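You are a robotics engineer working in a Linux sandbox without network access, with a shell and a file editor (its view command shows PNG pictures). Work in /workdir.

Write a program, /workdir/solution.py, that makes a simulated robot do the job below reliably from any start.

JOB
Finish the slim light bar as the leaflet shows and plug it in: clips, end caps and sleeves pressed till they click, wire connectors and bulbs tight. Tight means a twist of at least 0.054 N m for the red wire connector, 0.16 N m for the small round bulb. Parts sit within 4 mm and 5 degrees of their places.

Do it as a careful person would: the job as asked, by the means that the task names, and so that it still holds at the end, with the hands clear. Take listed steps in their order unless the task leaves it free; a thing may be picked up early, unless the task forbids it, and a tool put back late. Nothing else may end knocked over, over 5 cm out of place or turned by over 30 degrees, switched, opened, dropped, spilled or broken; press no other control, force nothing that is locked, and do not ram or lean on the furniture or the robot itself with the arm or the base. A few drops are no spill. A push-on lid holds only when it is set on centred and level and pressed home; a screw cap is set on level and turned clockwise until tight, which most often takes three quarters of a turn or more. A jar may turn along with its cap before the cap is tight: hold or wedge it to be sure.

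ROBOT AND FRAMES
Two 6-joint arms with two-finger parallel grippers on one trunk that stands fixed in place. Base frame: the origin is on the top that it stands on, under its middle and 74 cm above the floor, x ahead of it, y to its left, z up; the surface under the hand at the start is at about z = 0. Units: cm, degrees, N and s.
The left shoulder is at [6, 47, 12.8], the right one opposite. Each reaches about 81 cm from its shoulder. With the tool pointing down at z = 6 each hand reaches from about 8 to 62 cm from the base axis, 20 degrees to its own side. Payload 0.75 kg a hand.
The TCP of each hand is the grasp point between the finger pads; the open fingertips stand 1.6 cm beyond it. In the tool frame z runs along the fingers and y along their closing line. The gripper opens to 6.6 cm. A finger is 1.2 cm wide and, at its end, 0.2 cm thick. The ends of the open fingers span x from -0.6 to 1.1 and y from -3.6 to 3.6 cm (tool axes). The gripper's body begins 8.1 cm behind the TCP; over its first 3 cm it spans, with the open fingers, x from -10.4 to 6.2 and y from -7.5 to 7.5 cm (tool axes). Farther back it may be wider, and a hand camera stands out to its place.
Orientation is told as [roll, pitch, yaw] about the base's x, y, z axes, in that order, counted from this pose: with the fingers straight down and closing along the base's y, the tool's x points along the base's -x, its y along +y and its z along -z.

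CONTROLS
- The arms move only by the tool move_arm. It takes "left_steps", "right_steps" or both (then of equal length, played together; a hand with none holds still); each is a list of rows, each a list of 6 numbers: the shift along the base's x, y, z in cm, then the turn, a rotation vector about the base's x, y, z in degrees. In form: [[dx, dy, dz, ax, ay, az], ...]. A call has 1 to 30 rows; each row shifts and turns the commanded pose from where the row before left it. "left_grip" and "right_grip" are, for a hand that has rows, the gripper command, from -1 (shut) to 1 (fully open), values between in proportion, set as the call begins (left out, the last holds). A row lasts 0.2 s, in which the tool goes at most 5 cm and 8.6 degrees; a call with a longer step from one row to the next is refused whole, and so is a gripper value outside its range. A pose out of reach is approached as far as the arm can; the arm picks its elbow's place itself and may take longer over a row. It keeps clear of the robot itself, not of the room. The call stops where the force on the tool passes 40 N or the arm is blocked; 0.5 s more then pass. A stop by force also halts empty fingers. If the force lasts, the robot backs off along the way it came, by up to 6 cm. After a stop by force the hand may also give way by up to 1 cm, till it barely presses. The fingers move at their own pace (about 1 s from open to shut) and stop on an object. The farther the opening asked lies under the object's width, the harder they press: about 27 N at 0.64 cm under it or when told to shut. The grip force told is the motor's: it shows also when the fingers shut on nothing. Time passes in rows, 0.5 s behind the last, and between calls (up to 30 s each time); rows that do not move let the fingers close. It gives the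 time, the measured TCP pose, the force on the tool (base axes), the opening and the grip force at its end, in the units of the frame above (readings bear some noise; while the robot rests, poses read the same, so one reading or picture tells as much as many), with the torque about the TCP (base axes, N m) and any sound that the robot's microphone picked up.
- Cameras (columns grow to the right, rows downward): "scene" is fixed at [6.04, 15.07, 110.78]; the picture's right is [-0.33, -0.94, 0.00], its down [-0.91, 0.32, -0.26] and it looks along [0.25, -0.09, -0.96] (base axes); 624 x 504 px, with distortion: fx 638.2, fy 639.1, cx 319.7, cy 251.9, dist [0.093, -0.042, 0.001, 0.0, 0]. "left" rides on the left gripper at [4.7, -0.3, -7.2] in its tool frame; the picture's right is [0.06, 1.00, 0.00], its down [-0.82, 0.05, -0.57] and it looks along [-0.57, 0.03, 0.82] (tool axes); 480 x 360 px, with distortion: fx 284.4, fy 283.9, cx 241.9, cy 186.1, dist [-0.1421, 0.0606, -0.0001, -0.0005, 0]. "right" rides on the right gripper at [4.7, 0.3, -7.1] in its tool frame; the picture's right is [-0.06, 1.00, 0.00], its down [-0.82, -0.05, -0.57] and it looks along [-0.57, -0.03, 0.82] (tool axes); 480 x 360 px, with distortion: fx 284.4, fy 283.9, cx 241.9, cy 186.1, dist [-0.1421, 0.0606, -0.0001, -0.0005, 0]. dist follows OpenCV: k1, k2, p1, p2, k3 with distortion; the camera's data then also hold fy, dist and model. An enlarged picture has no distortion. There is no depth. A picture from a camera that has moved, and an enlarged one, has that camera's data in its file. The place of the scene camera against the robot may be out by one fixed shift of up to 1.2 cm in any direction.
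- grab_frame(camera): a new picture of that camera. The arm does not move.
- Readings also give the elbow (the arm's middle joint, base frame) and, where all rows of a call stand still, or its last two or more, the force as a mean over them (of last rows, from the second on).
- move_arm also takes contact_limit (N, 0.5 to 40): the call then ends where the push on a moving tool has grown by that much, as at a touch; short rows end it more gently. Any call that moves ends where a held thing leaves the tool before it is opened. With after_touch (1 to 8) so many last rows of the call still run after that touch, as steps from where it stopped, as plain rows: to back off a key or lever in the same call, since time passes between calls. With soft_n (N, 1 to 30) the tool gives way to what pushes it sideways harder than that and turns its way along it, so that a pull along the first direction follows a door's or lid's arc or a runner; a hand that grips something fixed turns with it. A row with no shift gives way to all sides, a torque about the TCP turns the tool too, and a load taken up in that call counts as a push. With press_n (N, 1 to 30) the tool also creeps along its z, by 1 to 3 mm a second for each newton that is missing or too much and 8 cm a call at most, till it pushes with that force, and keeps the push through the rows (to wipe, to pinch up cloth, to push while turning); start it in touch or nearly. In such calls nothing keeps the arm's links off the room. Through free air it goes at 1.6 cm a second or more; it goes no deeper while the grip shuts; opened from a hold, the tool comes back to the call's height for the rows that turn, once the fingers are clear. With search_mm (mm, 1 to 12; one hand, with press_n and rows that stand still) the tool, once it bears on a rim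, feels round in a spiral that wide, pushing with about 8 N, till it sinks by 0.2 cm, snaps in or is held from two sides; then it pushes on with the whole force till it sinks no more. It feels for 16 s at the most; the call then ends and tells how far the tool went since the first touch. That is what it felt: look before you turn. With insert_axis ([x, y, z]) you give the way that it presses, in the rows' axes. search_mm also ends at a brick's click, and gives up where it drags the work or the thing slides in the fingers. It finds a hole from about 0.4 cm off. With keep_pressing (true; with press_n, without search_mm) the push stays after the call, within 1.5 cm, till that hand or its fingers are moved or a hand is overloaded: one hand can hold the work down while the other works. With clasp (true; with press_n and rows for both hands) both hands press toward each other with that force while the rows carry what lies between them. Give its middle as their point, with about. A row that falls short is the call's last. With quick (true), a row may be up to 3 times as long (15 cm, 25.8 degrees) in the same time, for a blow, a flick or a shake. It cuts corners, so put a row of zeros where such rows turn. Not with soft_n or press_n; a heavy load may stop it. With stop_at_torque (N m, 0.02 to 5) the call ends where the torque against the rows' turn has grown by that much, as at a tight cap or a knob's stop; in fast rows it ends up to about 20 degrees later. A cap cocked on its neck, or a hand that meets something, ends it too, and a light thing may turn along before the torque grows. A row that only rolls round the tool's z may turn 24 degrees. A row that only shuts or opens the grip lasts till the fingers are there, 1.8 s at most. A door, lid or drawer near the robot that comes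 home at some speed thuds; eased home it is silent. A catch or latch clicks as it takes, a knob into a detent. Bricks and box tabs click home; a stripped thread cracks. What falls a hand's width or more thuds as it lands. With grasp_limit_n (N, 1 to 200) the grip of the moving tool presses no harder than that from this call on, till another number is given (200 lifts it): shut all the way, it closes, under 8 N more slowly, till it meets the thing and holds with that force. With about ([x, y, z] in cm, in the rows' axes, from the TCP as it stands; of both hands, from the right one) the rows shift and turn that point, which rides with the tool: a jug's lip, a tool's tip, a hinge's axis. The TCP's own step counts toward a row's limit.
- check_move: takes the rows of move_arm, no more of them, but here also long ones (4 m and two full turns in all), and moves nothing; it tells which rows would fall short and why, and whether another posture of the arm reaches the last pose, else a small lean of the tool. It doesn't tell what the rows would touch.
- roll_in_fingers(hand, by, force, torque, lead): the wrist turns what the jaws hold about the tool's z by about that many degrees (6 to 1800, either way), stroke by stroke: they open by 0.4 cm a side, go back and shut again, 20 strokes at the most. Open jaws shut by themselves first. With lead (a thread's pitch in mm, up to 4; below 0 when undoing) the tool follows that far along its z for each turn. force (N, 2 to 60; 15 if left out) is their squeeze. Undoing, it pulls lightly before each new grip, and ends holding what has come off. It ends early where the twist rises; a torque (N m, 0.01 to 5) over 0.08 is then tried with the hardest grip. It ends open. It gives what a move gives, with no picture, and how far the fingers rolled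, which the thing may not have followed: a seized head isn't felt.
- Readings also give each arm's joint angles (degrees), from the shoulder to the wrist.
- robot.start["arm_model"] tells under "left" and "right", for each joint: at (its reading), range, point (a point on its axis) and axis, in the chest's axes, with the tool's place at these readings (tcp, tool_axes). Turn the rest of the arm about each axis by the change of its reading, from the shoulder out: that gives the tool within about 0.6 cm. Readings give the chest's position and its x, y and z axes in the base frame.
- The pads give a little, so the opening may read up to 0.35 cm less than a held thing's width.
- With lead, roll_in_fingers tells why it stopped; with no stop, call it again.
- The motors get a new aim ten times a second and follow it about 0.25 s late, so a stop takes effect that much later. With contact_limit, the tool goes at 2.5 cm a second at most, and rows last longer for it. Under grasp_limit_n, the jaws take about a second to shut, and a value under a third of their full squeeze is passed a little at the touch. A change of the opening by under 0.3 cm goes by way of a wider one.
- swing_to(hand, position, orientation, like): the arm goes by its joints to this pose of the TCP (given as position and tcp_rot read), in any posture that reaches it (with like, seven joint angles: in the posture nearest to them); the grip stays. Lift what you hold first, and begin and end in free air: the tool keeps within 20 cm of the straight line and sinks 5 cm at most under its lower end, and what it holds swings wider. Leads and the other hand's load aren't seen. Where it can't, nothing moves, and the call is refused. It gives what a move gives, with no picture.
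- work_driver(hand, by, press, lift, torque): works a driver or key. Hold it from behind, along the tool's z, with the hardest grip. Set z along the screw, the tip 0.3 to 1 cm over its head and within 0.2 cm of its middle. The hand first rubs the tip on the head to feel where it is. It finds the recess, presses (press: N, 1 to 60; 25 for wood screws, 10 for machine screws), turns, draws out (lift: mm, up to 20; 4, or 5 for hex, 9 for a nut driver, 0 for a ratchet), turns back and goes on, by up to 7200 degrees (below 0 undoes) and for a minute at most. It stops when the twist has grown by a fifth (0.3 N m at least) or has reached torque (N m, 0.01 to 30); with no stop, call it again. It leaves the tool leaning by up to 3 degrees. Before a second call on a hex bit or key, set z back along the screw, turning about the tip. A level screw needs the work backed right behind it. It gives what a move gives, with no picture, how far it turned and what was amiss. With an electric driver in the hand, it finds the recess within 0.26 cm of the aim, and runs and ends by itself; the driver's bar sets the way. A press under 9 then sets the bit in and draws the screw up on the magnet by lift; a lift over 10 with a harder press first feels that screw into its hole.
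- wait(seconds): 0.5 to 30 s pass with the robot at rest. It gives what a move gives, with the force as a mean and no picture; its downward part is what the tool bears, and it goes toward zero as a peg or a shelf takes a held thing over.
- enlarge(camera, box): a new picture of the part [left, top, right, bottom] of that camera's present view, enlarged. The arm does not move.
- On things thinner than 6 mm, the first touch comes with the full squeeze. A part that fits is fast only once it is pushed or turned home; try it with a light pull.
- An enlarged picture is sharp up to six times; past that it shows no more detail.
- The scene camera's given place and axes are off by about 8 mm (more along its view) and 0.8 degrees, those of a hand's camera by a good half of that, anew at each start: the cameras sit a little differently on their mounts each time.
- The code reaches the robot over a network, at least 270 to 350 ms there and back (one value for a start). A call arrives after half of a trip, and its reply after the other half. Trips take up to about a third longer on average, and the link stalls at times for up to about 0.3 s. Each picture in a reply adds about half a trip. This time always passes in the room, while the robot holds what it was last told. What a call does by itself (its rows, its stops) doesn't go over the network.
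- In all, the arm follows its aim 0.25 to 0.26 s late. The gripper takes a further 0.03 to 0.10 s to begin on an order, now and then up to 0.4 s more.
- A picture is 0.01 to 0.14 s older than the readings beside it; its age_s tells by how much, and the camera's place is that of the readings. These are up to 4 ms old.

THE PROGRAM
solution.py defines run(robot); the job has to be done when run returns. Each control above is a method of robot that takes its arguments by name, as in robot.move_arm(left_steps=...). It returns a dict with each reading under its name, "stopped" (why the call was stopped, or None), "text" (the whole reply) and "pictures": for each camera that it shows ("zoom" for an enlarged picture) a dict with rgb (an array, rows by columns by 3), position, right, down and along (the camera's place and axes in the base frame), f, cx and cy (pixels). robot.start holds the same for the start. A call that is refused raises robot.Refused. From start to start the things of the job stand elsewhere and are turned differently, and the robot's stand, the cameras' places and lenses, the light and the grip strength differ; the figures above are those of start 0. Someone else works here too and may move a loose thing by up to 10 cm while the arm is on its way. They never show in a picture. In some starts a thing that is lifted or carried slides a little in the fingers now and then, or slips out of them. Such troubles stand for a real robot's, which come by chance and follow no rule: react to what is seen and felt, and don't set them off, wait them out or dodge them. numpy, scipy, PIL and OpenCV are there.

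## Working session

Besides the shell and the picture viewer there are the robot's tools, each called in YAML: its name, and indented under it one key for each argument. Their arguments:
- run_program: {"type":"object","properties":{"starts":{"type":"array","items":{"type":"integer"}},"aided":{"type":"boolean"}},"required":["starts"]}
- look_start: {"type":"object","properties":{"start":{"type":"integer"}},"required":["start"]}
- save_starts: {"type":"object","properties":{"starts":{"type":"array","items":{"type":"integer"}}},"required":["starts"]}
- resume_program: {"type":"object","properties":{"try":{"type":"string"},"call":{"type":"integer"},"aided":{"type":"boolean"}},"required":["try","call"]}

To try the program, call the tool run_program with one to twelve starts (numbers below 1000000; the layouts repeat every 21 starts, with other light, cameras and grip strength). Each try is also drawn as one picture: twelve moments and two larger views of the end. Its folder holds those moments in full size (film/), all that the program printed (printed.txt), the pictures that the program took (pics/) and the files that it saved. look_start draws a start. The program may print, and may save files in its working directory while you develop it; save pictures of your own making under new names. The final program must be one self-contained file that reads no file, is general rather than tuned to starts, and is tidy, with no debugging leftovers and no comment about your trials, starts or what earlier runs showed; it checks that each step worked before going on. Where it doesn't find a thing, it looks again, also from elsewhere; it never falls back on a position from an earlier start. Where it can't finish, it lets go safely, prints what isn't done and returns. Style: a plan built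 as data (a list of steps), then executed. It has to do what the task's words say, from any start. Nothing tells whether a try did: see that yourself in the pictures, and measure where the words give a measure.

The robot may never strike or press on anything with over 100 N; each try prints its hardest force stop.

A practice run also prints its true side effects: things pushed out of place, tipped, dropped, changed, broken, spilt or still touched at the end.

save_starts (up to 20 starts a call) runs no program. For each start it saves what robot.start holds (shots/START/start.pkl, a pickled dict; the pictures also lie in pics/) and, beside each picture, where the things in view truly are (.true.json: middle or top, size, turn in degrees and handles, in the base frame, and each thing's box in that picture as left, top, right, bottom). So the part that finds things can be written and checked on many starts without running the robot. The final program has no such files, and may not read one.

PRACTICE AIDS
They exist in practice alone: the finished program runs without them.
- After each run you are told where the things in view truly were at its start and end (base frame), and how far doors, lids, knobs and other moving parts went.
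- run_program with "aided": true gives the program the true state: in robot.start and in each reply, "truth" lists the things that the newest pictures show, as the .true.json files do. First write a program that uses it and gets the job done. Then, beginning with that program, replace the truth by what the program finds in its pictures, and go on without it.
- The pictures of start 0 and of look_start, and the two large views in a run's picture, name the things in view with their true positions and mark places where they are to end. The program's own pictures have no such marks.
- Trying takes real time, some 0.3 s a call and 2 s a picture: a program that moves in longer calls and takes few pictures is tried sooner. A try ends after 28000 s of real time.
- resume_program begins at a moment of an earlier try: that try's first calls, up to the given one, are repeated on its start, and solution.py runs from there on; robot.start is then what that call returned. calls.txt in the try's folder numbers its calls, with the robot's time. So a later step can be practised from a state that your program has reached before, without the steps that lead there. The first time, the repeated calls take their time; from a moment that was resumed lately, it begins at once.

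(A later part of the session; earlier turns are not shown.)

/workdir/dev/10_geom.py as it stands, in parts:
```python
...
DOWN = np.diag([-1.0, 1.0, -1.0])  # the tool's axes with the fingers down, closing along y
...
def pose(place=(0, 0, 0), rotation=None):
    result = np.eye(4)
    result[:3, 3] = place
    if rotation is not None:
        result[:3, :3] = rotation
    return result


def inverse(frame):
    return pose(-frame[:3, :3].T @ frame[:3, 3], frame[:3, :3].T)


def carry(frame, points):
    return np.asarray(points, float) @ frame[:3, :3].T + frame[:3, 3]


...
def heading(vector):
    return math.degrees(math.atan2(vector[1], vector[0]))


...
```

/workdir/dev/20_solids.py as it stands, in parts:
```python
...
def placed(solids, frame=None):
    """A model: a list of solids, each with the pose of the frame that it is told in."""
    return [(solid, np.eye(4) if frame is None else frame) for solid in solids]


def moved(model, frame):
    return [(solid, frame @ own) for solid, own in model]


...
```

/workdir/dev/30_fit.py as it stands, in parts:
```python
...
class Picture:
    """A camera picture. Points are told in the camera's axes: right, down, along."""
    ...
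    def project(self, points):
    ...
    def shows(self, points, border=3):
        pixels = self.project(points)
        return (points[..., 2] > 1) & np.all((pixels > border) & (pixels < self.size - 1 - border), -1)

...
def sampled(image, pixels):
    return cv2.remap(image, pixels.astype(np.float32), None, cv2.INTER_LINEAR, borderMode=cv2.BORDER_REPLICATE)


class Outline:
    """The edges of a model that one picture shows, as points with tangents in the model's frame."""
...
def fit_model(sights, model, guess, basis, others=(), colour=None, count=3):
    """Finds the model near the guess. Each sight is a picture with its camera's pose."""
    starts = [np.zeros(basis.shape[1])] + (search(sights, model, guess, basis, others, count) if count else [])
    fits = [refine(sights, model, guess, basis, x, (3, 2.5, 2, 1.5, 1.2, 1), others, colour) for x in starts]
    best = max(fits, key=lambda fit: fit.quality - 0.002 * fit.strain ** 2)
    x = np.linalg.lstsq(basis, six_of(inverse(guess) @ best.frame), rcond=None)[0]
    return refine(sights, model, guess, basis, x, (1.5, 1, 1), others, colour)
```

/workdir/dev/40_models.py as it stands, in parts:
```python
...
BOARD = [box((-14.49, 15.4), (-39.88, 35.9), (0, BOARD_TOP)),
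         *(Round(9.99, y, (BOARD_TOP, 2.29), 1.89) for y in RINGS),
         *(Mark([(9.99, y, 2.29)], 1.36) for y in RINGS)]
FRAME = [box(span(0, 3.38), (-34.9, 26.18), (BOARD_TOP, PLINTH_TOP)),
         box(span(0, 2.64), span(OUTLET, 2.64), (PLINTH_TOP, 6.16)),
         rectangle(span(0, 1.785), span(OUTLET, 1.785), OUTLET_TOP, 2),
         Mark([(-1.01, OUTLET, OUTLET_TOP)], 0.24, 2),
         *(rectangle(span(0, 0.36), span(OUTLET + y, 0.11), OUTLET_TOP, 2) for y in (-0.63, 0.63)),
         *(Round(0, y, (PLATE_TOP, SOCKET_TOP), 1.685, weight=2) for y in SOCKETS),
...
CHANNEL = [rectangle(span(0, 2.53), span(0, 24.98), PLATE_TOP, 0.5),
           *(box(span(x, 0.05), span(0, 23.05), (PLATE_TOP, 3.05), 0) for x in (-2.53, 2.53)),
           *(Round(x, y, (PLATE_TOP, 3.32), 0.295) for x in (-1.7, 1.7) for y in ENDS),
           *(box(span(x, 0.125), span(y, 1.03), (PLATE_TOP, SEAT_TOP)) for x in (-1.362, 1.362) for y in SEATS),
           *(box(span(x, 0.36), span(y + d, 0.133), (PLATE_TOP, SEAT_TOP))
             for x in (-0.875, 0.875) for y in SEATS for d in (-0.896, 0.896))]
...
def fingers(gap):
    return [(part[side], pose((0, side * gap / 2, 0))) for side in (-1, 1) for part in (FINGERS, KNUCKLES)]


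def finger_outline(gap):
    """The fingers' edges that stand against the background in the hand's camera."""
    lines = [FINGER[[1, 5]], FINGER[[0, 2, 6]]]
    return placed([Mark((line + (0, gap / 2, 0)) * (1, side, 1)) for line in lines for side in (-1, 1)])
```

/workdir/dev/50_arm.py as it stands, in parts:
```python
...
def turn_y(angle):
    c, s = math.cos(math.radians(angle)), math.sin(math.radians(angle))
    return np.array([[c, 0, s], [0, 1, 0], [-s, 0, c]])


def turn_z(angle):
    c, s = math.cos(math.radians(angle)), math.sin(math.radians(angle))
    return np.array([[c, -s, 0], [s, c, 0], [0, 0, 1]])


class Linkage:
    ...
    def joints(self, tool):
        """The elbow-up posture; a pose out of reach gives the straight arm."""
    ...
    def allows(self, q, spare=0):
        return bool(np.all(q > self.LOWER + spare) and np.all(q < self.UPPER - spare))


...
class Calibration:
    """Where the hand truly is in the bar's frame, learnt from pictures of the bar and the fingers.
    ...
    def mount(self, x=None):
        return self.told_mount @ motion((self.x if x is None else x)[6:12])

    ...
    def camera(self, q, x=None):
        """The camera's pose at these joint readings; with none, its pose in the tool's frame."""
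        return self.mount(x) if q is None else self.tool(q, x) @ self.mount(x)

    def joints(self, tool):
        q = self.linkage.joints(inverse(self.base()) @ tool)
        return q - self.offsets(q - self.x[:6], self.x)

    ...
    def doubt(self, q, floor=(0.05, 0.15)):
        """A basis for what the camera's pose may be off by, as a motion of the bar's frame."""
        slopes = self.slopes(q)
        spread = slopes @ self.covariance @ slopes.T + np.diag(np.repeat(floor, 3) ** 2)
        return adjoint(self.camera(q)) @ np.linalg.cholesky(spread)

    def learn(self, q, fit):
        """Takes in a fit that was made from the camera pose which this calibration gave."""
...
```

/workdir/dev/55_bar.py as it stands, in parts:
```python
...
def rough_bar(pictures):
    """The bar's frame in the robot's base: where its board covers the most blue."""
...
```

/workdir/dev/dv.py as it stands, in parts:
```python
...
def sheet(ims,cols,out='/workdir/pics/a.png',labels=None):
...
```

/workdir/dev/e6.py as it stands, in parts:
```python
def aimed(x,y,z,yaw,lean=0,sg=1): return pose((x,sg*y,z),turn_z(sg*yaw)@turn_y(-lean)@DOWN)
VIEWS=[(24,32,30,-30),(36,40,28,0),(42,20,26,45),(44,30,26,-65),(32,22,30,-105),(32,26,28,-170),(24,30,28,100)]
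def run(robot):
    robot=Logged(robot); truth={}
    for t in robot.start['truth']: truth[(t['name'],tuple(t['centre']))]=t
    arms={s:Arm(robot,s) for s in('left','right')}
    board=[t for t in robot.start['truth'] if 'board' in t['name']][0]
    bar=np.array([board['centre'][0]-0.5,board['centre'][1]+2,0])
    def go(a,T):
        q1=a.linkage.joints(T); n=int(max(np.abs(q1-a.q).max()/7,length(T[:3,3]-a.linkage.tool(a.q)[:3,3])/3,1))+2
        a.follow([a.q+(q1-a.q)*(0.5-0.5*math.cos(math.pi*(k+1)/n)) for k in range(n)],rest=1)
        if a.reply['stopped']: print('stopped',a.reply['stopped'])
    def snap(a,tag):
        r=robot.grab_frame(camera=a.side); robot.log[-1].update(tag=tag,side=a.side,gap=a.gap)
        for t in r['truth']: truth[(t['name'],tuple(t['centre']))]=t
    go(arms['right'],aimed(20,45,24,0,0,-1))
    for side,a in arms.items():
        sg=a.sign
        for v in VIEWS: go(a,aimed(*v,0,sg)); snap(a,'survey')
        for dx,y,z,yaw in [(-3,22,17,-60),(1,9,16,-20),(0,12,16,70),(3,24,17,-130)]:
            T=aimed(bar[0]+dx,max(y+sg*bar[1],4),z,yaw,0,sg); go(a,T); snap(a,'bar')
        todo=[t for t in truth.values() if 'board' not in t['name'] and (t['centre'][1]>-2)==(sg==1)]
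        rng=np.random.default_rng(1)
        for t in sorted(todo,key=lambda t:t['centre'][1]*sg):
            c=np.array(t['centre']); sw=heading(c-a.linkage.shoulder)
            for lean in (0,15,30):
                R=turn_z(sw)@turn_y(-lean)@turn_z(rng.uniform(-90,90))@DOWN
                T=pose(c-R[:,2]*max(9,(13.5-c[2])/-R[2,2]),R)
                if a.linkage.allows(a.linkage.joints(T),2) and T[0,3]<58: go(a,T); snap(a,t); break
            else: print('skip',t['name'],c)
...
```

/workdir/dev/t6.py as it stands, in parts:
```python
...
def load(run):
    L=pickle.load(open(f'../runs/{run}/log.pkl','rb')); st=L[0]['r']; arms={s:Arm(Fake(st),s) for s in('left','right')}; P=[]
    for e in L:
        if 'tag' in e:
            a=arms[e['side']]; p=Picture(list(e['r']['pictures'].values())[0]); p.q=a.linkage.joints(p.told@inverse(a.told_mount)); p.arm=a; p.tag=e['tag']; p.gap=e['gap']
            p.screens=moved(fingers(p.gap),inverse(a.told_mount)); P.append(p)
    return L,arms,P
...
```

```bash
cd /workdir/dev; cat > t7.py <<'E'
exec(open('t6.py').read().split("if __name__")[0])
L,arms,P=load('009_start0'); a=arms['left']; p=P[0]
def aimed(x,y,z,yaw,lean=0,sg=1): return pose((x,sg*y,z),turn_z(sg*yaw)@turn_y(-lean)@DOWN)
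xs,ys=np.arange(1.,72,2),np.arange(-6.,57,2); G=np.dstack(np.meshgrid(xs,ys,indexing='ij'))
W=((np.hypot(G[...,0]-6,G[...,1]-47)>13)&(np.hypot(G[...,0],G[...,1])>7)&~((G[...,0]>56)&(G[...,1]<14)))*1.
clear=p.clear(); C=[]
for x,y,z,yaw in product(range(12,60,4),range(8,56,4),(30,34),range(-180,180,15)):
    T=aimed(x,y,z,yaw); q=a.linkage.joints(T)
    if not a.linkage.allows(q,4) or q[2]<38 or (x>48 and y<36) or np.hypot(x,y)<22: continue
    pts=carry(inverse(T@a.told_mount),np.dstack([G,np.full(G.shape[:2],1.5)]))
    v=p.shows(pts,10)&(sampled(clear,p.project(pts))>.5)&(np.linalg.norm(pts,axis=2)<56)
    C.append(((x,y,z,yaw),v,q))
V=np.array([c[1] for c in C])*1.; print(len(C))
val=np.array([0,1,1.6,1.8,1.85,1.85,1.85,1.85,1.85,1.85])
for n in (6,7):
    sel=[0]*n
    rng=np.random.default_rng(0); best=None
    for trial in range(4):
        sel=list(rng.integers(len(C),size=n))
        for it in range(4*n):
            k=it%n; base=sum(V[i] for j,i in enumerate(sel) if j!=k).astype(int); gain=(val[base+1]-val[base])*W
            sel[k]=int((V*gain).sum((1,2)).argmax())
        cnt=sum(V[i] for i in sel).astype(int); sc=(val[cnt]*W).sum()/W.sum()
        if best is None or sc>best[0]: best=(sc,sel,cnt)
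    sc,sel,cnt=best; print(n,sc,((cnt>0)*W).sum()/W.sum(),((cnt>1)*W).sum()/W.sum(),sorted([(C[i][0],round(C[i][2][5])) for i in sel],key=lambda v:v[1]))
for i in range(len(xs))[::-2]: print(''.join(str(cnt[i,j]) if W[i,j] else ' ' for j in range(len(ys))[::-1]))
E
python3 t7.py
```

```text
3835
6 1.6666145833333335 0.996875 0.959375 [((44, 32, 34, 60), -82), ((40, 32, 30, 30), -54), ((40, 24, 34, 0), -34), ((36, 20, 34, -135), 93), ((36, 20, 30, -165), 123), ((32, 24, 34, -180), 139)]
7 1.7354166666666666 0.9989583333333333 0.98125 [((36, 24, 30, 45), -82), ((44, 32, 34, 45), -67), ((40, 32, 30, 15), -39), ((40, 28, 34, -90), 61), ((28, 20, 34, -120), 69), ((36, 20, 30, -150), 108), ((32, 24, 34, -180), 139)]
0122222233221122322222          
2222233333223233322223          
2223333333333333222232          
1333333333334433222332          
22333333333344432234333444222211
22223333333344444433334444333321
22222333333334443333344544333333
22333333333334333333554333333332
12223333333333333234333333333222
22222223333123444444444444442222
23333233322334444444444444443332
22233333333334434444433344444432
33333323333333344444433333334433
22222223223323433444443322233333
          2223333344443322222222
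           123333344444332222222
           22222224433333322 221
           22222223222222       
```

```bash
cd /workdir/dev; python3 - <<'E'
s=open('e6.py').read()
s=s.replace("VIEWS=[(24,32,30,-30),(36,40,28,0),(42,20,26,45),(44,30,26,-65),(32,22,30,-105),(32,26,28,-170),(24,30,28,100)]","VIEWS=[(44,32,34,60),(40,32,30,30),(40,24,34,0),(36,20,34,-135),(36,20,30,-165),(32,24,34,-180)]")
s=s.replace("""    board=[t for t in robot.start['truth'] if 'board' in t['name']][0]
    bar=np.array([board['centre'][0]-0.5,board['centre'][1]+2,0])
""","")
s=s.replace("""        for dx,y,z,yaw in [(-3,22,17,-60),(1,9,16,-20),(0,12,16,70),(3,24,17,-130)]:
            T=aimed(bar[0]+dx,max(y+sg*bar[1],4),z,yaw,0,sg); go(a,T); snap(a,'bar')
""","")
s=s.replace("if 'board' not in t['name'] and","if t['name'].split()[-1] in ('cover','clip','connector','cap','sleeve','bulb','plug') and")
open('e6.py','w').write(s)
E
./mk.sh 00_head.py 10_geom.py 20_solids.py 30_fit.py 40_models.py 50_arm.py devrun.py e6.py
```

```text
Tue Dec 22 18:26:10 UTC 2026
```

run_program:
  starts: [1,5,6,9,11,15,16,19]
  aided: true

```text
start 1: the program ran to its end; ended at 140 s after 61 calls; force stops 0; side effects: none; picture: runs/010_start1/film.png
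truly, at the start (base frame, cm): brass cover middle [22.0, 0.2, 2.7], turned -89.0 degrees; yellow cord clip middle [17.0, 28.1, 1.9], turned -55.0 degrees; red wire connector middle [3.5, 34.0, 1.2], turned -35.0 degrees; black end cap middle [39.2, 33.7, 1.8], turned -32.0 degrees; yellow cord clip middle [29.0, 26.7, 1.9], turned 134.0 degrees; red wire connector middle [38.4, 1.1, 2.1], turned 79.0 degrees; black end cap middle [43.2, -50.5, 0.8], turned -92.0 degrees; brass sleeve middle [40.8, -11.9, 2.0], turned -90.0 degrees; small round bulb middle [53.4, 22.1, 4.0], turned -179.0 degrees; brass sleeve middle [40.8, -20.2, 2.0], turned -90.0 degrees; small round bulb middle [38.5, 24.5, 4.9], turned -117.0 degrees; brass sleeve middle [40.8, -28.5, 2.0], turned -90.0 degrees; small round bulb middle [44.6, 4.6, 4.9], turned -70.0 degrees; brass sleeve middle [40.8, -36.8, 2.0], turned -90.0 degrees; small round bulb middle [40.8, -4.3, 4.9], turned -90.0 degrees; light bar plug middle [18.6, -37.9, 1.7], turned 180.0 degrees
truly, at the end (base frame, cm): brass cover middle [22.0, 0.2, 2.7], turned -89.0 degrees; yellow cord clip middle [17.0, 28.1, 1.9], turned -55.0 degrees; red wire connector middle [3.5, 34.0, 1.2], turned -35.0 degrees; black end cap middle [39.2, 33.7, 1.8], turned -32.0 degrees; yellow cord clip middle [29.0, 26.7, 1.9], turned 134.0 degrees; red wire connector middle [38.4, 1.1, 2.1], turned 79.0 degrees; black end cap middle [43.2, -50.5, 0.8], turned -92.0 degrees; brass sleeve middle [40.8, -11.9, 2.0], turned -90.0 degrees; small round bulb middle [53.4, 22.1, 4.0], turned -179.0 degrees; brass sleeve middle [40.8, -20.2, 2.0], turned -90.0 degrees; small round bulb middle [38.5, 24.5, 4.9], turned -117.0 degrees; brass sleeve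 middle [40.8, -28.5, 2.0], turned -90.0 degrees; small round bulb middle [44.6, 4.6, 4.9], turned -70.0 degrees; brass sleeve middle [40.8, -36.8, 2.0], turned -90.0 degrees; small round bulb middle [40.8, -4.3, 4.9], turned -90.0 degrees; light bar plug middle [18.6, -37.9, 1.7], turned 180.0 degrees

start 5: the program ran to its end; ended at 140 s after 61 calls; force stops 0; side effects: none; picture: runs/010_start5/film.png
truly, at the start (base frame, cm): brass cover middle [19.0, -1.0, 2.5], turned -102.0 degrees; yellow cord clip middle [26.5, 27.5, 1.9], turned 99.0 degrees; red wire connector middle [16.2, 27.5, 1.2], turned 57.0 degrees; black end cap middle [37.8, 32.9, 2.7], turned 125.0 degrees; yellow cord clip middle [35.5, 27.6, 1.9], turned 25.0 degrees; black end cap middle [53.4, -37.4, 2.3], turned 132.0 degrees; brass sleeve middle [45.8, -6.9, 2.0], turned -90.0 degrees; small round bulb middle [67.7, 23.2, 4.0], turned -109.0 degrees; brass sleeve middle [47.9, -15.3, 2.0], turned 8.0 degrees; small round bulb middle [52.6, 25.7, 4.0], turned 0.0 degrees; brass sleeve middle [45.8, -23.5, 2.0], turned -90.0 degrees; small round bulb middle [45.8, 9.0, 4.9], turned -90.0 degrees; brass sleeve middle [46.0, -30.2, 2.0], turned -11.0 degrees; small round bulb middle [45.8, 0.7, 4.9], turned -90.0 degrees; light bar plug middle [23.6, -32.9, 1.7], turned 180.0 degrees; light bar kit board middle [36.3, -3.5, 1.2], turned -90.0 degrees
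truly, at the end (base frame, cm): brass cover middle [19.0, -1.0, 2.5], turned -102.0 degrees; yellow cord clip middle [26.5, 27.5, 1.9], turned 99.0 degrees; red wire connector middle [16.2, 27.5, 1.2], turned 57.0 degrees; black end cap middle [37.8, 32.9, 2.7], turned 125.0 degrees; yellow cord clip middle [35.5, 27.6, 1.9], turned 25.0 degrees; red wire connector middle [49.2, 41.2, 1.2], turned 81.0 degrees; black end cap middle [53.4, -37.4, 2.3], turned 132.0 degrees; brass sleeve middle [45.8, -6.9, 2.0], turned -90.0 degrees; small round bulb middle [67.7, 23.2, 4.0], turned -109.0 degrees; brass sleeve middle [47.9, -15.3, 2.0], turned 8.0 degrees; small round bulb middle [52.6, 25.7, 4.0], turned 0.0 degrees; brass sleeve middle [45.8, -23.5, 2.0], turned -90.0 degrees; small round bulb middle [45.8, 9.0, 4.9], turned -90.0 degrees; brass sleeve middle [46.0, -30.2, 2.0], turned -11.0 degrees; small round bulb middle [45.8, 0.7, 4.9], turned -90.0 degrees; light bar plug middle [23.6, -32.9, 1.7], turned 180.0 degrees
skip small round bulb [67.7 23.2  4. ]

start 6: the program ran to its end; ended at 140 s after 62 calls; force stops 0; side effects: none; picture: runs/010_start6/film.png
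truly, at the start (base frame, cm): brass cover middle [25.8, -1.5, 2.7], turned -90.0 degrees; yellow cord clip middle [24.8, 26.0, 1.9], turned -90.0 degrees; red wire connector middle [15.5, 31.2, 1.2], turned 38.0 degrees; black end cap middle [30.0, 37.5, 0.8], turned -62.0 degrees; yellow cord clip middle [30.3, 26.0, 1.9], turned -90.0 degrees; red wire connector middle [37.4, 35.8, 1.2], turned 163.0 degrees; brass sleeve middle [50.0, -9.4, 2.0], turned 176.0 degrees; small round bulb middle [53.1, 34.3, 4.0], turned 142.0 degrees; brass sleeve middle [47.6, -17.3, 2.0], turned -79.0 degrees; small round bulb middle [49.2, 17.7, 4.9], turned 52.0 degrees; brass sleeve middle [46.9, -24.5, 2.0], turned 11.0 degrees; small round bulb middle [45.8, 9.0, 4.9], turned -90.0 degrees; small round bulb middle [45.8, 0.7, 4.9], turned -90.0 degrees; light bar plug middle [23.6, -32.9, 1.7], turned 180.0 degrees; slim light bar middle [35.8, -5.9, 4.4], turned -90.0 degrees; light bar cord middle [29.2, -34.4, 1.6]
truly, at the end (base frame, cm): brass cover middle [25.8, -1.5, 2.7], turned -90.0 degrees; yellow cord clip middle [24.8, 26.0, 1.9], turned -90.0 degrees; red wire connector middle [15.5, 31.2, 1.2], turned 38.0 degrees; black end cap middle [30.0, 37.5, 0.8], turned -62.0 degrees; yellow cord clip middle [30.3, 26.0, 1.9], turned -90.0 degrees; red wire connector middle [37.4, 35.8, 1.2], turned 163.0 degrees; black end cap middle [48.3, -40.9, 2.7], turned 176.0 degrees; brass sleeve middle [50.0, -9.4, 2.0], turned 176.0 degrees; small round bulb middle [53.1, 34.3, 4.0], turned 142.0 degrees; brass sleeve middle [47.6, -17.3, 2.0], turned -79.0 degrees; small round bulb middle [49.2, 17.7, 4.9], turned 52.0 degrees; brass sleeve middle [46.9, -24.5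, 2.0], turned 11.0 degrees; small round bulb middle [45.8, 9.0, 4.9], turned -90.0 degrees; brass sleeve middle [46.6, -33.2, 2.0], turned 106.0 degrees; small round bulb middle [45.8, 0.7, 4.9], turned -90.0 degrees; light bar plug middle [23.6, -32.9, 1.7], turned 180.0 degrees

start 9: the program ran to its end; ended at 144 s after 63 calls; force stops 0; side effects: none; picture: runs/010_start9/film.png
truly, at the start (base frame, cm): brass cover middle [25.8, -1.5, 2.7], turned -90.0 degrees; yellow cord clip middle [13.6, 32.9, 1.0], turned 14.0 degrees; red wire connector middle [19.5, 28.9, 1.2], turned -91.0 degrees; black end cap middle [44.5, 37.6, 0.8], turned -55.0 degrees; yellow cord clip middle [30.3, 26.0, 1.9], turned -90.0 degrees; red wire connector middle [27.6, 30.9, 2.1], turned 127.0 degrees; black end cap middle [45.9, -44.8, 1.2], turned 45.0 degrees; brass sleeve middle [45.8, -6.9, 2.0], turned -90.0 degrees; small round bulb middle [49.9, 24.7, 4.9], turned 163.0 degrees; brass sleeve middle [43.9, -14.1, 2.0], turned -166.0 degrees; small round bulb middle [35.3, 33.1, 4.9], turned -7.0 degrees; brass sleeve middle [46.4, -24.4, 2.0], turned 115.0 degrees; small round bulb middle [47.2, 13.7, 4.9], turned 60.0 degrees; brass sleeve middle [45.8, -31.8, 2.0], turned -90.0 degrees; small round bulb middle [45.8, 0.7, 4.9], turned -90.0 degrees; light bar plug middle [23.6, -32.9, 1.7], turned 180.0 degrees
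truly, at the end (base frame, cm): brass cover middle [25.8, -1.5, 2.7], turned -90.0 degrees; yellow cord clip middle [13.6, 32.9, 1.0], turned 14.0 degrees; red wire connector middle [19.5, 28.9, 1.2], turned -91.0 degrees; black end cap middle [44.5, 37.6, 0.8], turned -55.0 degrees; yellow cord clip middle [30.3, 26.0, 1.9], turned -90.0 degrees; red wire connector middle [27.6, 30.9, 2.1], turned 127.0 degrees; black end cap middle [45.9, -44.8, 1.2], turned 45.0 degrees; brass sleeve middle [45.8, -6.9, 2.0], turned -90.0 degrees; small round bulb middle [49.9, 24.7, 4.9], turned 163.0 degrees; brass sleeve middle [43.9, -14.1, 2.0], turned -166.0 degrees; small round bulb middle [35.3, 33.1, 4.9], turned -7.0 degrees; brass sleeve middle [46.4, -24.4, 2.0], turned 115.0 degrees; small round bulb middle [47.2, 13.7, 4.9], turned 60.0 degrees; brass sleeve middle [45.8, -31.8, 2.0], turned -90.0 degrees; small round bulb middle [45.8, 0.7, 4.9], turned -90.0 degrees; light bar plug middle [23.6, -32.9, 1.7], turned 180.0 degrees

start 11: the program ran to its end; ended at 148 s after 64 calls; force stops 0; side effects: none; picture: runs/010_start11/film.png
truly, at the start (base frame, cm): brass cover middle [17.8, 8.3, 2.5], turned 67.0 degrees; yellow cord clip middle [20.0, 35.7, 1.3], turned 90.0 degrees; red wire connector middle [21.2, 45.3, 1.2], turned 27.0 degrees; black end cap middle [38.5, 39.8, 2.7], turned 179.0 degrees; yellow cord clip middle [35.2, 37.9, 1.9], turned 18.0 degrees; red wire connector middle [36.2, 46.2, 1.2], turned -15.0 degrees; black end cap middle [56.2, -24.3, 1.8], turned 106.0 degrees; brass sleeve middle [43.4, 1.9, 2.0], turned 5.0 degrees; small round bulb middle [47.2, 30.9, 4.9], turned 45.0 degrees; brass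 sleeve middle [45.8, -5.2, 2.0], turned -90.0 degrees; small round bulb middle [39.3, 55.0, 4.0], turned -172.0 degrees; brass sleeve middle [45.8, -13.5, 2.0], turned -90.0 degrees; small round bulb middle [45.8, 19.0, 4.9], turned -90.0 degrees; brass sleeve middle [45.8, -21.8, 2.0], turned -90.0 degrees; small round bulb middle [45.8, 10.7, 4.9], turned -90.0 degrees; light bar plug middle [23.6, -22.9, 1.7], turned 180.0 degrees
truly, at the end (base frame, cm): brass cover middle [17.8, 8.3, 2.5], turned 67.0 degrees; yellow cord clip middle [20.0, 35.7, 1.3], turned 90.0 degrees; red wire connector middle [21.2, 45.3, 1.2], turned 27.0 degrees; black end cap middle [38.5, 39.8, 2.7], turned 179.0 degrees; yellow cord clip middle [35.2, 37.9, 1.9], turned 18.0 degrees; red wire connector middle [36.2, 46.2, 1.2], turned -15.0 degrees; black end cap middle [56.2, -24.3, 1.8], turned 106.0 degrees; small round bulb middle [47.2, 30.9, 4.9], turned 45.0 degrees; small round bulb middle [39.3, 55.0, 4.0], turned -172.0 degrees; brass sleeve middle [45.8, -13.5, 2.0], turned -90.0 degrees; small round bulb middle [45.8, 19.0, 4.9], turned -90.0 degrees; brass sleeve middle [45.8, -21.8, 2.0], turned -90.0 degrees; small round bulb middle [45.8, 10.7, 4.9], turned -90.0 degrees; light bar plug middle [23.6, -22.9, 1.7], turned 180.0 degrees; yellow t-shirt middle [30.0, -47.8, 3.5], its own corners (two of the hem, then the upper outer ends) [[27.3, -43.6, 0.1], [31.0, -47.6, 0.1], [27.3, -59.1, 0.1], [26.4, -50.8, 0.1]], the middle of its top edge [27.9, -51.0, 5.8], 16% lying open; light bar cord middle [29.2, -24.4, 1.6]

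start 15: the program ran to its end; ended at 154 s after 62 calls; force stops 0; side effects: none; picture: runs/010_start15/film.png
truly, at the start (base frame, cm): brass cover middle [26.0, 0.5, 2.7], turned 92.0 degrees; yellow cord clip middle [21.8, 37.1, 1.9], turned -96.0 degrees; red wire connector middle [16.5, 31.2, 1.2], turned 136.0 degrees; black end cap middle [46.1, 48.5, 1.8], turned -127.0 degrees; yellow cord clip middle [30.3, 31.0, 1.9], turned -90.0 degrees; red wire connector middle [45.6, 33.7, 2.1], turned -6.0 degrees; brass sleeve middle [43.9, -0.8, 2.0], turned -179.0 degrees; small round bulb middle [36.6, 37.5, 4.9], turned 158.0 degrees; brass sleeve middle [46.8, -9.7, 2.0], turned 64.0 degrees; small round bulb middle [45.8, 22.3, 4.9], turned -90.0 degrees; brass sleeve middle [45.8, -18.5, 2.0], turned -90.0 degrees; small round bulb middle [45.8, 14.0, 4.9], turned -90.0 degrees; brass sleeve middle [34.1, -37.3, 1.8], turned 59.0 degrees; small round bulb middle [58.2, 28.7, 4.0], turned 77.0 degrees; light bar plug middle [23.6, -27.9, 1.7], turned 180.0 degrees; light bar kit board middle [36.3, 1.5, 1.2], turned -90.0 degrees
truly, at the end (base frame, cm): brass cover middle [26.0, 0.5, 2.7], turned 92.0 degrees; yellow cord clip middle [21.8, 37.1, 1.9], turned -96.0 degrees; red wire connector middle [16.5, 31.2, 1.2], turned 136.0 degrees; black end cap middle [46.1, 48.5, 1.8], turned -127.0 degrees; yellow cord clip middle [30.3, 31.0, 1.9], turned -90.0 degrees; red wire connector middle [45.6, 33.7, 2.1], turned -6.0 degrees; black end cap middle [47.7, -35.6, 2.7], turned -92.0 degrees; brass sleeve middle [43.9, -0.8, 2.0], turned -179.0 degrees; small round bulb middle [36.6, 37.5, 4.9], turned 158.0 degrees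; brass sleeve middle [46.8, -9.7, 2.0], turned 64.0 degrees; small round bulb middle [45.8, 22.3, 4.9], turned -90.0 degrees; brass sleeve middle [45.8, -18.5, 2.0], turned -90.0 degrees; small round bulb middle [45.8, 14.0, 4.9], turned -90.0 degrees; brass sleeve middle [34.1, -37.3, 1.8], turned 59.0 degrees; small round bulb middle [58.2, 28.7, 4.0], turned 77.0 degrees; light bar plug middle [23.6, -27.9, 1.7], turned 180.0 degrees

start 16: the program ran to its end; ended at 141 s after 61 calls; force stops 0; side effects: none; picture: runs/010_start16/film.png
truly, at the start (base frame, cm): brass cover middle [25.8, -1.5, 2.7], turned -90.0 degrees; yellow cord clip middle [18.7, 25.8, 0.7], turned 71.0 degrees; red wire connector middle [16.5, 7.9, 1.2], turned 60.0 degrees; black end cap middle [38.5, 35.9, 2.4], turned 27.0 degrees; yellow cord clip middle [30.3, 26.0, 1.9], turned -90.0 degrees; red wire connector middle [23.6, 38.9, 1.2], turned -110.0 degrees; black end cap middle [51.2, -48.1, 1.8], turned -86.0 degrees; brass sleeve middle [45.8, -6.9, 2.0], turned -90.0 degrees; small round bulb middle [47.5, 37.9, 2.4], turned -4.0 degrees; brass sleeve middle [45.8, -15.2, 2.0], turned -90.0 degrees; small round bulb middle [59.0, 31.7, 4.0], turned 135.0 degrees; brass sleeve middle [45.8, -23.5, 2.0], turned -90.0 degrees; small round bulb middle [45.8, 9.0, 4.9], turned -90.0 degrees; brass sleeve middle [40.5, -42.7, 1.7], turned -27.0 degrees; small round bulb middle [45.8, 0.7, 4.9], turned -90.0 degrees; light bar plug middle [23.6, -32.9, 1.7], turned 180.0 degrees
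truly, at the end (base frame, cm): brass cover middle [25.8, -1.5, 2.7], turned -90.0 degrees; yellow cord clip middle [18.7, 25.8, 0.7], turned 71.0 degrees; red wire connector middle [16.5, 7.9, 1.2], turned 60.0 degrees; black end cap middle [38.5, 35.9, 2.4], turned 27.0 degrees; yellow cord clip middle [30.3, 26.0, 1.9], turned -90.0 degrees; red wire connector middle [23.6, 38.9, 1.2], turned -110.0 degrees; black end cap middle [51.2, -48.1, 1.8], turned -86.0 degrees; small round bulb middle [47.5, 37.9, 2.4], turned -4.0 degrees; brass sleeve middle [45.8, -15.2, 2.0], turned -90.0 degrees; small round bulb middle [59.0, 31.7, 4.0], turned 135.0 degrees; brass sleeve middle [45.8, -23.5, 2.0], turned -90.0 degrees; small round bulb middle [45.8, 9.0, 4.9], turned -90.0 degrees; brass sleeve middle [40.5, -42.7, 1.7], turned -27.0 degrees; light bar plug middle [23.6, -32.9, 1.7], turned 180.0 degrees; light bar cord middle [29.2, -34.4, 1.6]; yellow t-shirt middle [30.0, -57.8, 3.5], its own corners (two of the hem, then the upper outer ends) [[27.3, -53.6, 0.1], [31.0, -57.6, 0.1], [27.3, -69.1, 0.1], [26.4, -60.8, 0.1]], the middle of its top edge [27.9, -61.0, 5.8], 16% lying open

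start 19: the program ran to its end; ended at 132 s after 60 calls; force stops 0; side effects: none; picture: runs/010_start19/film.png
truly, at the start (base frame, cm): brass cover middle [25.8, -1.5, 2.7], turned -90.0 degrees; yellow cord clip middle [18.8, 26.6, 1.2], turned -88.0 degrees; red wire connector middle [19.0, 40.6, 1.2], turned 169.0 degrees; black end cap middle [27.1, 40.3, 1.8], turned 123.0 degrees; yellow cord clip middle [30.3, 26.0, 1.9], turned -90.0 degrees; red wire connector middle [34.3, 42.5, 1.2], turned 121.0 degrees; black end cap middle [48.5, -42.1, 2.5], turned 152.0 degrees; brass sleeve middle [45.8, -6.9, 2.0], turned -90.0 degrees; small round bulb middle [40.8, 39.4, 4.0], turned -87.0 degrees; brass sleeve middle [49.1, -14.2, 2.0], turned 89.0 degrees; small round bulb middle [56.8, 38.1, 4.0], turned 89.0 degrees; brass sleeve middle [45.8, -23.5, 2.0], turned -90.0 degrees; small round bulb middle [49.0, 9.1, 4.9], turned -36.0 degrees; brass sleeve middle [45.8, -31.8, 2.0], turned -90.0 degrees; small round bulb middle [45.8, 0.7, 4.9], turned -90.0 degrees; light bar plug middle [23.6, -32.9, 1.7], turned 180.0 degrees
truly, at the end (base frame, cm): brass cover middle [25.8, -1.5, 2.7], turned -90.0 degrees; yellow cord clip middle [18.8, 26.6, 1.2], turned -88.0 degrees; red wire connector middle [19.0, 40.6, 1.2], turned 169.0 degrees; black end cap middle [27.1, 40.3, 1.8], turned 123.0 degrees; yellow cord clip middle [30.3, 26.0, 1.9], turned -90.0 degrees; red wire connector middle [34.3, 42.5, 1.2], turned 121.0 degrees; black end cap middle [48.5, -42.1, 2.5], turned 152.0 degrees; brass sleeve middle [45.8, -6.9, 2.0], turned -90.0 degrees; small round bulb middle [40.8, 39.4, 4.0], turned -87.0 degrees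; brass sleeve middle [49.1, -14.2, 2.0], turned 89.0 degrees; small round bulb middle [56.8, 38.1, 4.0], turned 89.0 degrees; brass sleeve middle [45.8, -23.5, 2.0], turned -90.0 degrees; small round bulb middle [49.0, 9.1, 4.9], turned -36.0 degrees; brass sleeve middle [45.8, -31.8, 2.0], turned -90.0 degrees; small round bulb middle [45.8, 0.7, 4.9], turned -90.0 degrees; light bar plug middle [23.6, -32.9, 1.7], turned 180.0 degrees
```

```bash
cd /workdir/dev; cat > t8.py <<'E'
exec(open('t6.py').read().split("if __name__")[0])
M=placed(BOARD+FRAME+CHANNEL)
def prepare(run):
    L,arms,P=load(run)
    B=rough_bar([p for p in P if p.tag=='survey']); log=[]
    for a in arms.values():
        c=a.calibration=Calibration(a.linkage,a.told_mount,inverse(B)); mine=[p for p in P if p.arm is a]; sv=[p for p in mine if p.tag=='survey']
        for p in mine: p.screens=[]
        f=fit_model([(p,c.camera(None)) for p in sv],finger_outline(6.6),np.eye(4),c.doubt(None)); c.learn(None,f); log.append('| f%.2f'%f.quality)
        for p in mine: p.screens=moved(fingers(p.gap),inverse(c.mount()))
        sv.sort(key=lambda p:-Outline(p,M,inverse(c.camera(p.q))).weights.sum())
        for p in sv+[p for p in mine if p.tag!='survey']:
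            f=fit_model([(p,c.camera(p.q))],M,np.eye(4),c.doubt(p.q))
            if p.tag=='survey': log.append('%.2f/%.0f/%.1f'%(f.quality,f.support,f.strain))
            if f.quality>0.5 and f.support>40: c.learn(p.q,f)
    plug=[t for t in L[0]['all'] if 'plug' in t['name']][0]; o=np.array(plug['centre'][:2]+[0])+(12.2,31.4,0)
    print(run,B[:2,3]-o[:2],heading(B[:,0]),*log)
    out=dict(origin=o,truth=L[0]['all'],pics=[dict(data=list(e['r']['pictures'].values())[0],cam=p.arm.calibration.camera(p.q),mount=p.arm.calibration.mount(),gap=p.gap,tag=p.tag,side=p.arm.side) for e,p in zip([e for e in L if 'tag' in e],P)])
    pickle.dump(out,open(f'ds{run.split("start")[1]}.pkl','wb'))
for run in sys.argv[1:]: prepare(run)
E
rm -f cal*.pkl; (python3 t8.py 009_start0 010_start{1,5,6,9} & python3 t8.py 010_start{11,15,16,19}; wait)
cat > ds.py <<'E'
exec(open('dv.py').read())
LAY=(0,1,5,6,9,11,15,16,19)
def dataset(s):
    D=pickle.load(open(f'ds{s}.pkl','rb')); P=[]
    for d in D['pics']:
        p=Picture(d['data']); p.screens=moved(fingers(d['gap']),inverse(d['mount'])); p.cam=d['cam']; p.tag=d['tag']; p.side=d['side']; p.mount=d['mount']; P.append(p)
        if isinstance(p.tag,dict): p.kind=p.tag['name'].split()[-1]; p.c=np.array(p.tag['centre'])-D['origin']
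        else: p.kind=None
    T=[dict(t,kind=t['name'].split()[-1],c=np.array(t['centre'])-D['origin']) for t in D['truth'] if 'centre' in t]
    return P,T
def crop(p,c,half,items=(),size=240,gamma=0.7):
    x=carry(inverse(p.cam),c); u,v=p.project(x); h=half*p.focus[0]/x[2]; k=size/2/h
    A=np.array([[k,0,size/2-k*u],[0,k,size/2-k*v]])
    im=cv2.warpAffine((255*(p.rgb/255)**gamma).astype(np.uint8),A,(size,size),flags=cv2.INTER_CUBIC)
    for model,T,col in items:
        o=Outline(p,model,inverse(p.cam)@T,spacing=max(6/k,0.5))
        for a,b in p.project(carry(inverse(p.cam)@T,o.points))@A[:,:2].T+A[:,2]: cv2.circle(im,(int(a*16),int(b*16)),10,col,-1,cv2.LINE_AA,4)
    return im
E
python3 - <<'E'
exec(open('ds.py').read())
ims=[];lab=[]
for kind,half,n in (('clip',2.2,16),('connector',2,8),('cap',4.2,16)):
    k=0
    for s in LAY[::-1]:
        for p in dataset(s)[0]:
            if p.kind==kind and k<n: ims.append(crop(p,p.c,half,size=200)); lab.append(f"{s} T{p.tag['tilt']}"); k+=1
sheet(ims,8,labels=lab)
E
```

```text
010_start11 [-0.8 -0.5] 1.0 | f0.97 0.78/639/1.8 0.74/406/0.9 0.77/428/0.7 0.75/291/1.2 0.80/179/1.2 0.87/137/0.9 | f0.95 0.67/517/2.7 0.66/371/1.2 0.68/276/1.3 0.57/189/1.8 0.69/53/1.1 0.89/27/0.7
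010_start15 [1.2 0.5] -3.0000000000000004 | f0.94 0.67/442/1.8 0.61/328/2.2 0.65/356/1.7 0.65/190/0.9 0.65/130/1.7 0.81/75/1.2 | f0.96 0.68/582/1.7 0.67/351/0.7 0.62/370/1.5 0.67/209/0.7 0.54/45/0.6 0.72/29/0.6
010_start16 [ 1.2 -0.5] 2.0 | f0.95 0.69/417/1.5 0.61/316/2.1 0.66/264/1.6 0.67/169/1.7 0.86/118/0.8 0.78/33/0.8 | f0.95 0.70/564/2.5 0.65/507/2.5 0.67/454/0.7 0.65/235/0.7 0.51/151/3.0 0.67/160/2.7
010_start19 [0.2 0.5] 0.0 | f0.95 0.65/417/0.5 0.66/317/1.5 0.72/284/1.3 0.66/236/0.9 0.84/114/0.3 0.78/37/0.5 | f0.95 0.69/647/0.8 0.70/505/1.0 0.62/388/0.7 0.68/332/1.4 0.59/139/3.4 0.70/156/2.9
009_start0 [ 0.2 -0.5] 0.0 | f0.95 0.65/603/0.6 0.77/369/1.2 0.72/307/0.9 0.71/225/0.9 0.80/185/0.5 0.73/152/0.7 0.78/30/0.9 | f0.96 0.75/577/1.4 0.68/528/1.7 0.68/438/1.8 0.61/340/0.7 0.71/336/0.6 0.61/298/0.9 0.78/196/0.7
010_start1 [ 2.2 -0.5] 0.0 | f0.95 0.78/511/2.0 0.78/402/0.9 0.78/263/0.7 0.80/157/0.3 0.76/48/1.1 0.81/7/0.2 | f0.93 0.66/669/3.1 0.62/553/1.4 0.69/569/1.2 0.57/130/2.7 0.60/143/0.6 0.53/103/1.9
010_start5 [1.2 0.5] -1.0 | f0.95 0.66/436/1.4 0.62/321/0.9 0.72/271/1.4 0.65/253/0.5 0.85/115/0.3 0.73/40/0.4 | f0.96 0.70/608/1.5 0.69/449/1.1 0.68/438/1.8 0.67/303/1.0 0.57/137/3.6 0.68/138/3.1
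010_start6 [1.2 0.5] -1.0 | f0.96 0.72/449/1.8 0.74/321/1.5 0.70/295/1.2 0.70/210/0.5 0.84/124/0.4 0.81/45/0.5 | f0.95 0.66/587/1.9 0.64/381/1.6 0.64/349/1.6 0.63/283/1.2 0.56/139/2.9 0.67/151/2.7
010_start9 [1.2 0.5] -2.0 | f0.96 0.75/466/2.4 0.75/366/1.9 0.76/274/1.7 0.76/251/1.0 0.80/110/0.8 0.71/39/0.6 | f0.93 0.63/568/1.5 0.67/442/1.6 0.63/304/1.4 0.63/329/1.0 0.56/121/3.7 0.65/135/2.8
```

View /workdir/pics/a.png

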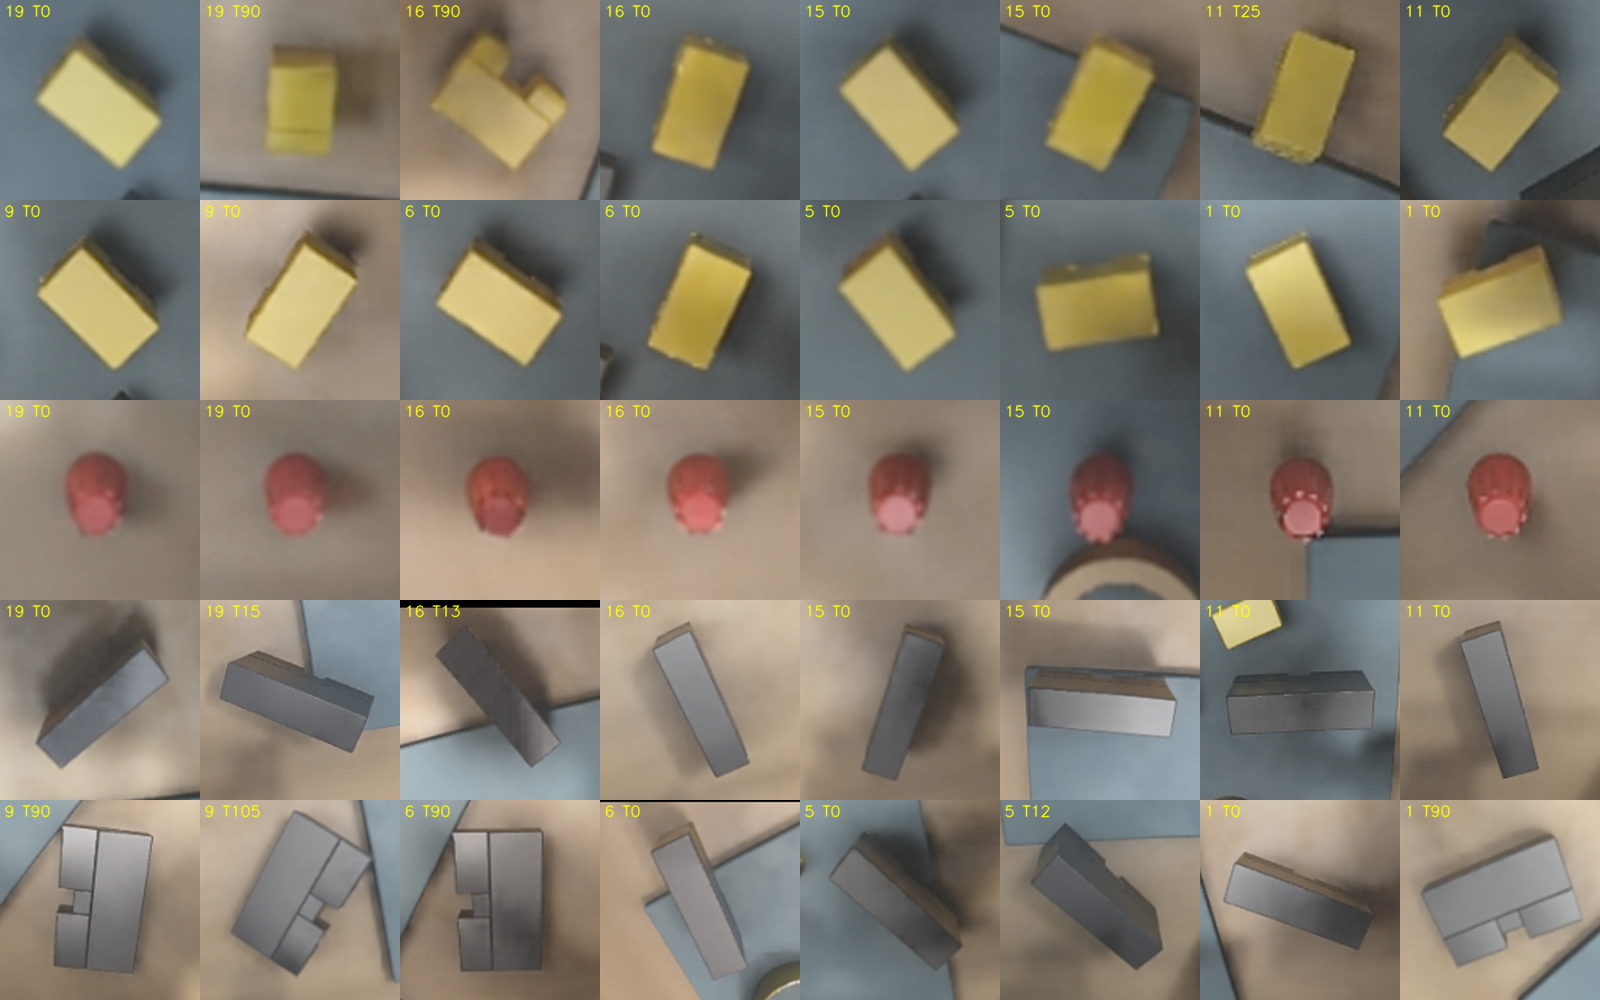

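```bash
cd /workdir/dev; python3 - <<'E'
exec(open('ds.py').read())
ims=[];lab=[]
for kind,half,n in (('sleeve',3.6,12),('bulb',5.5,12),('plug',4,4),('cover',9,4)):
    k=0
    for s in (16,15,0,5,11,19,1):
        for p in dataset(s)[0]:
            if p.kind==kind and k<n: ims.append(crop(p,p.c,half,size=200)); lab.append(f"{s} T{p.tag['tilt']}"); k+=1
sheet(ims,8,labels=lab)
E
```

```text
(no output)
```

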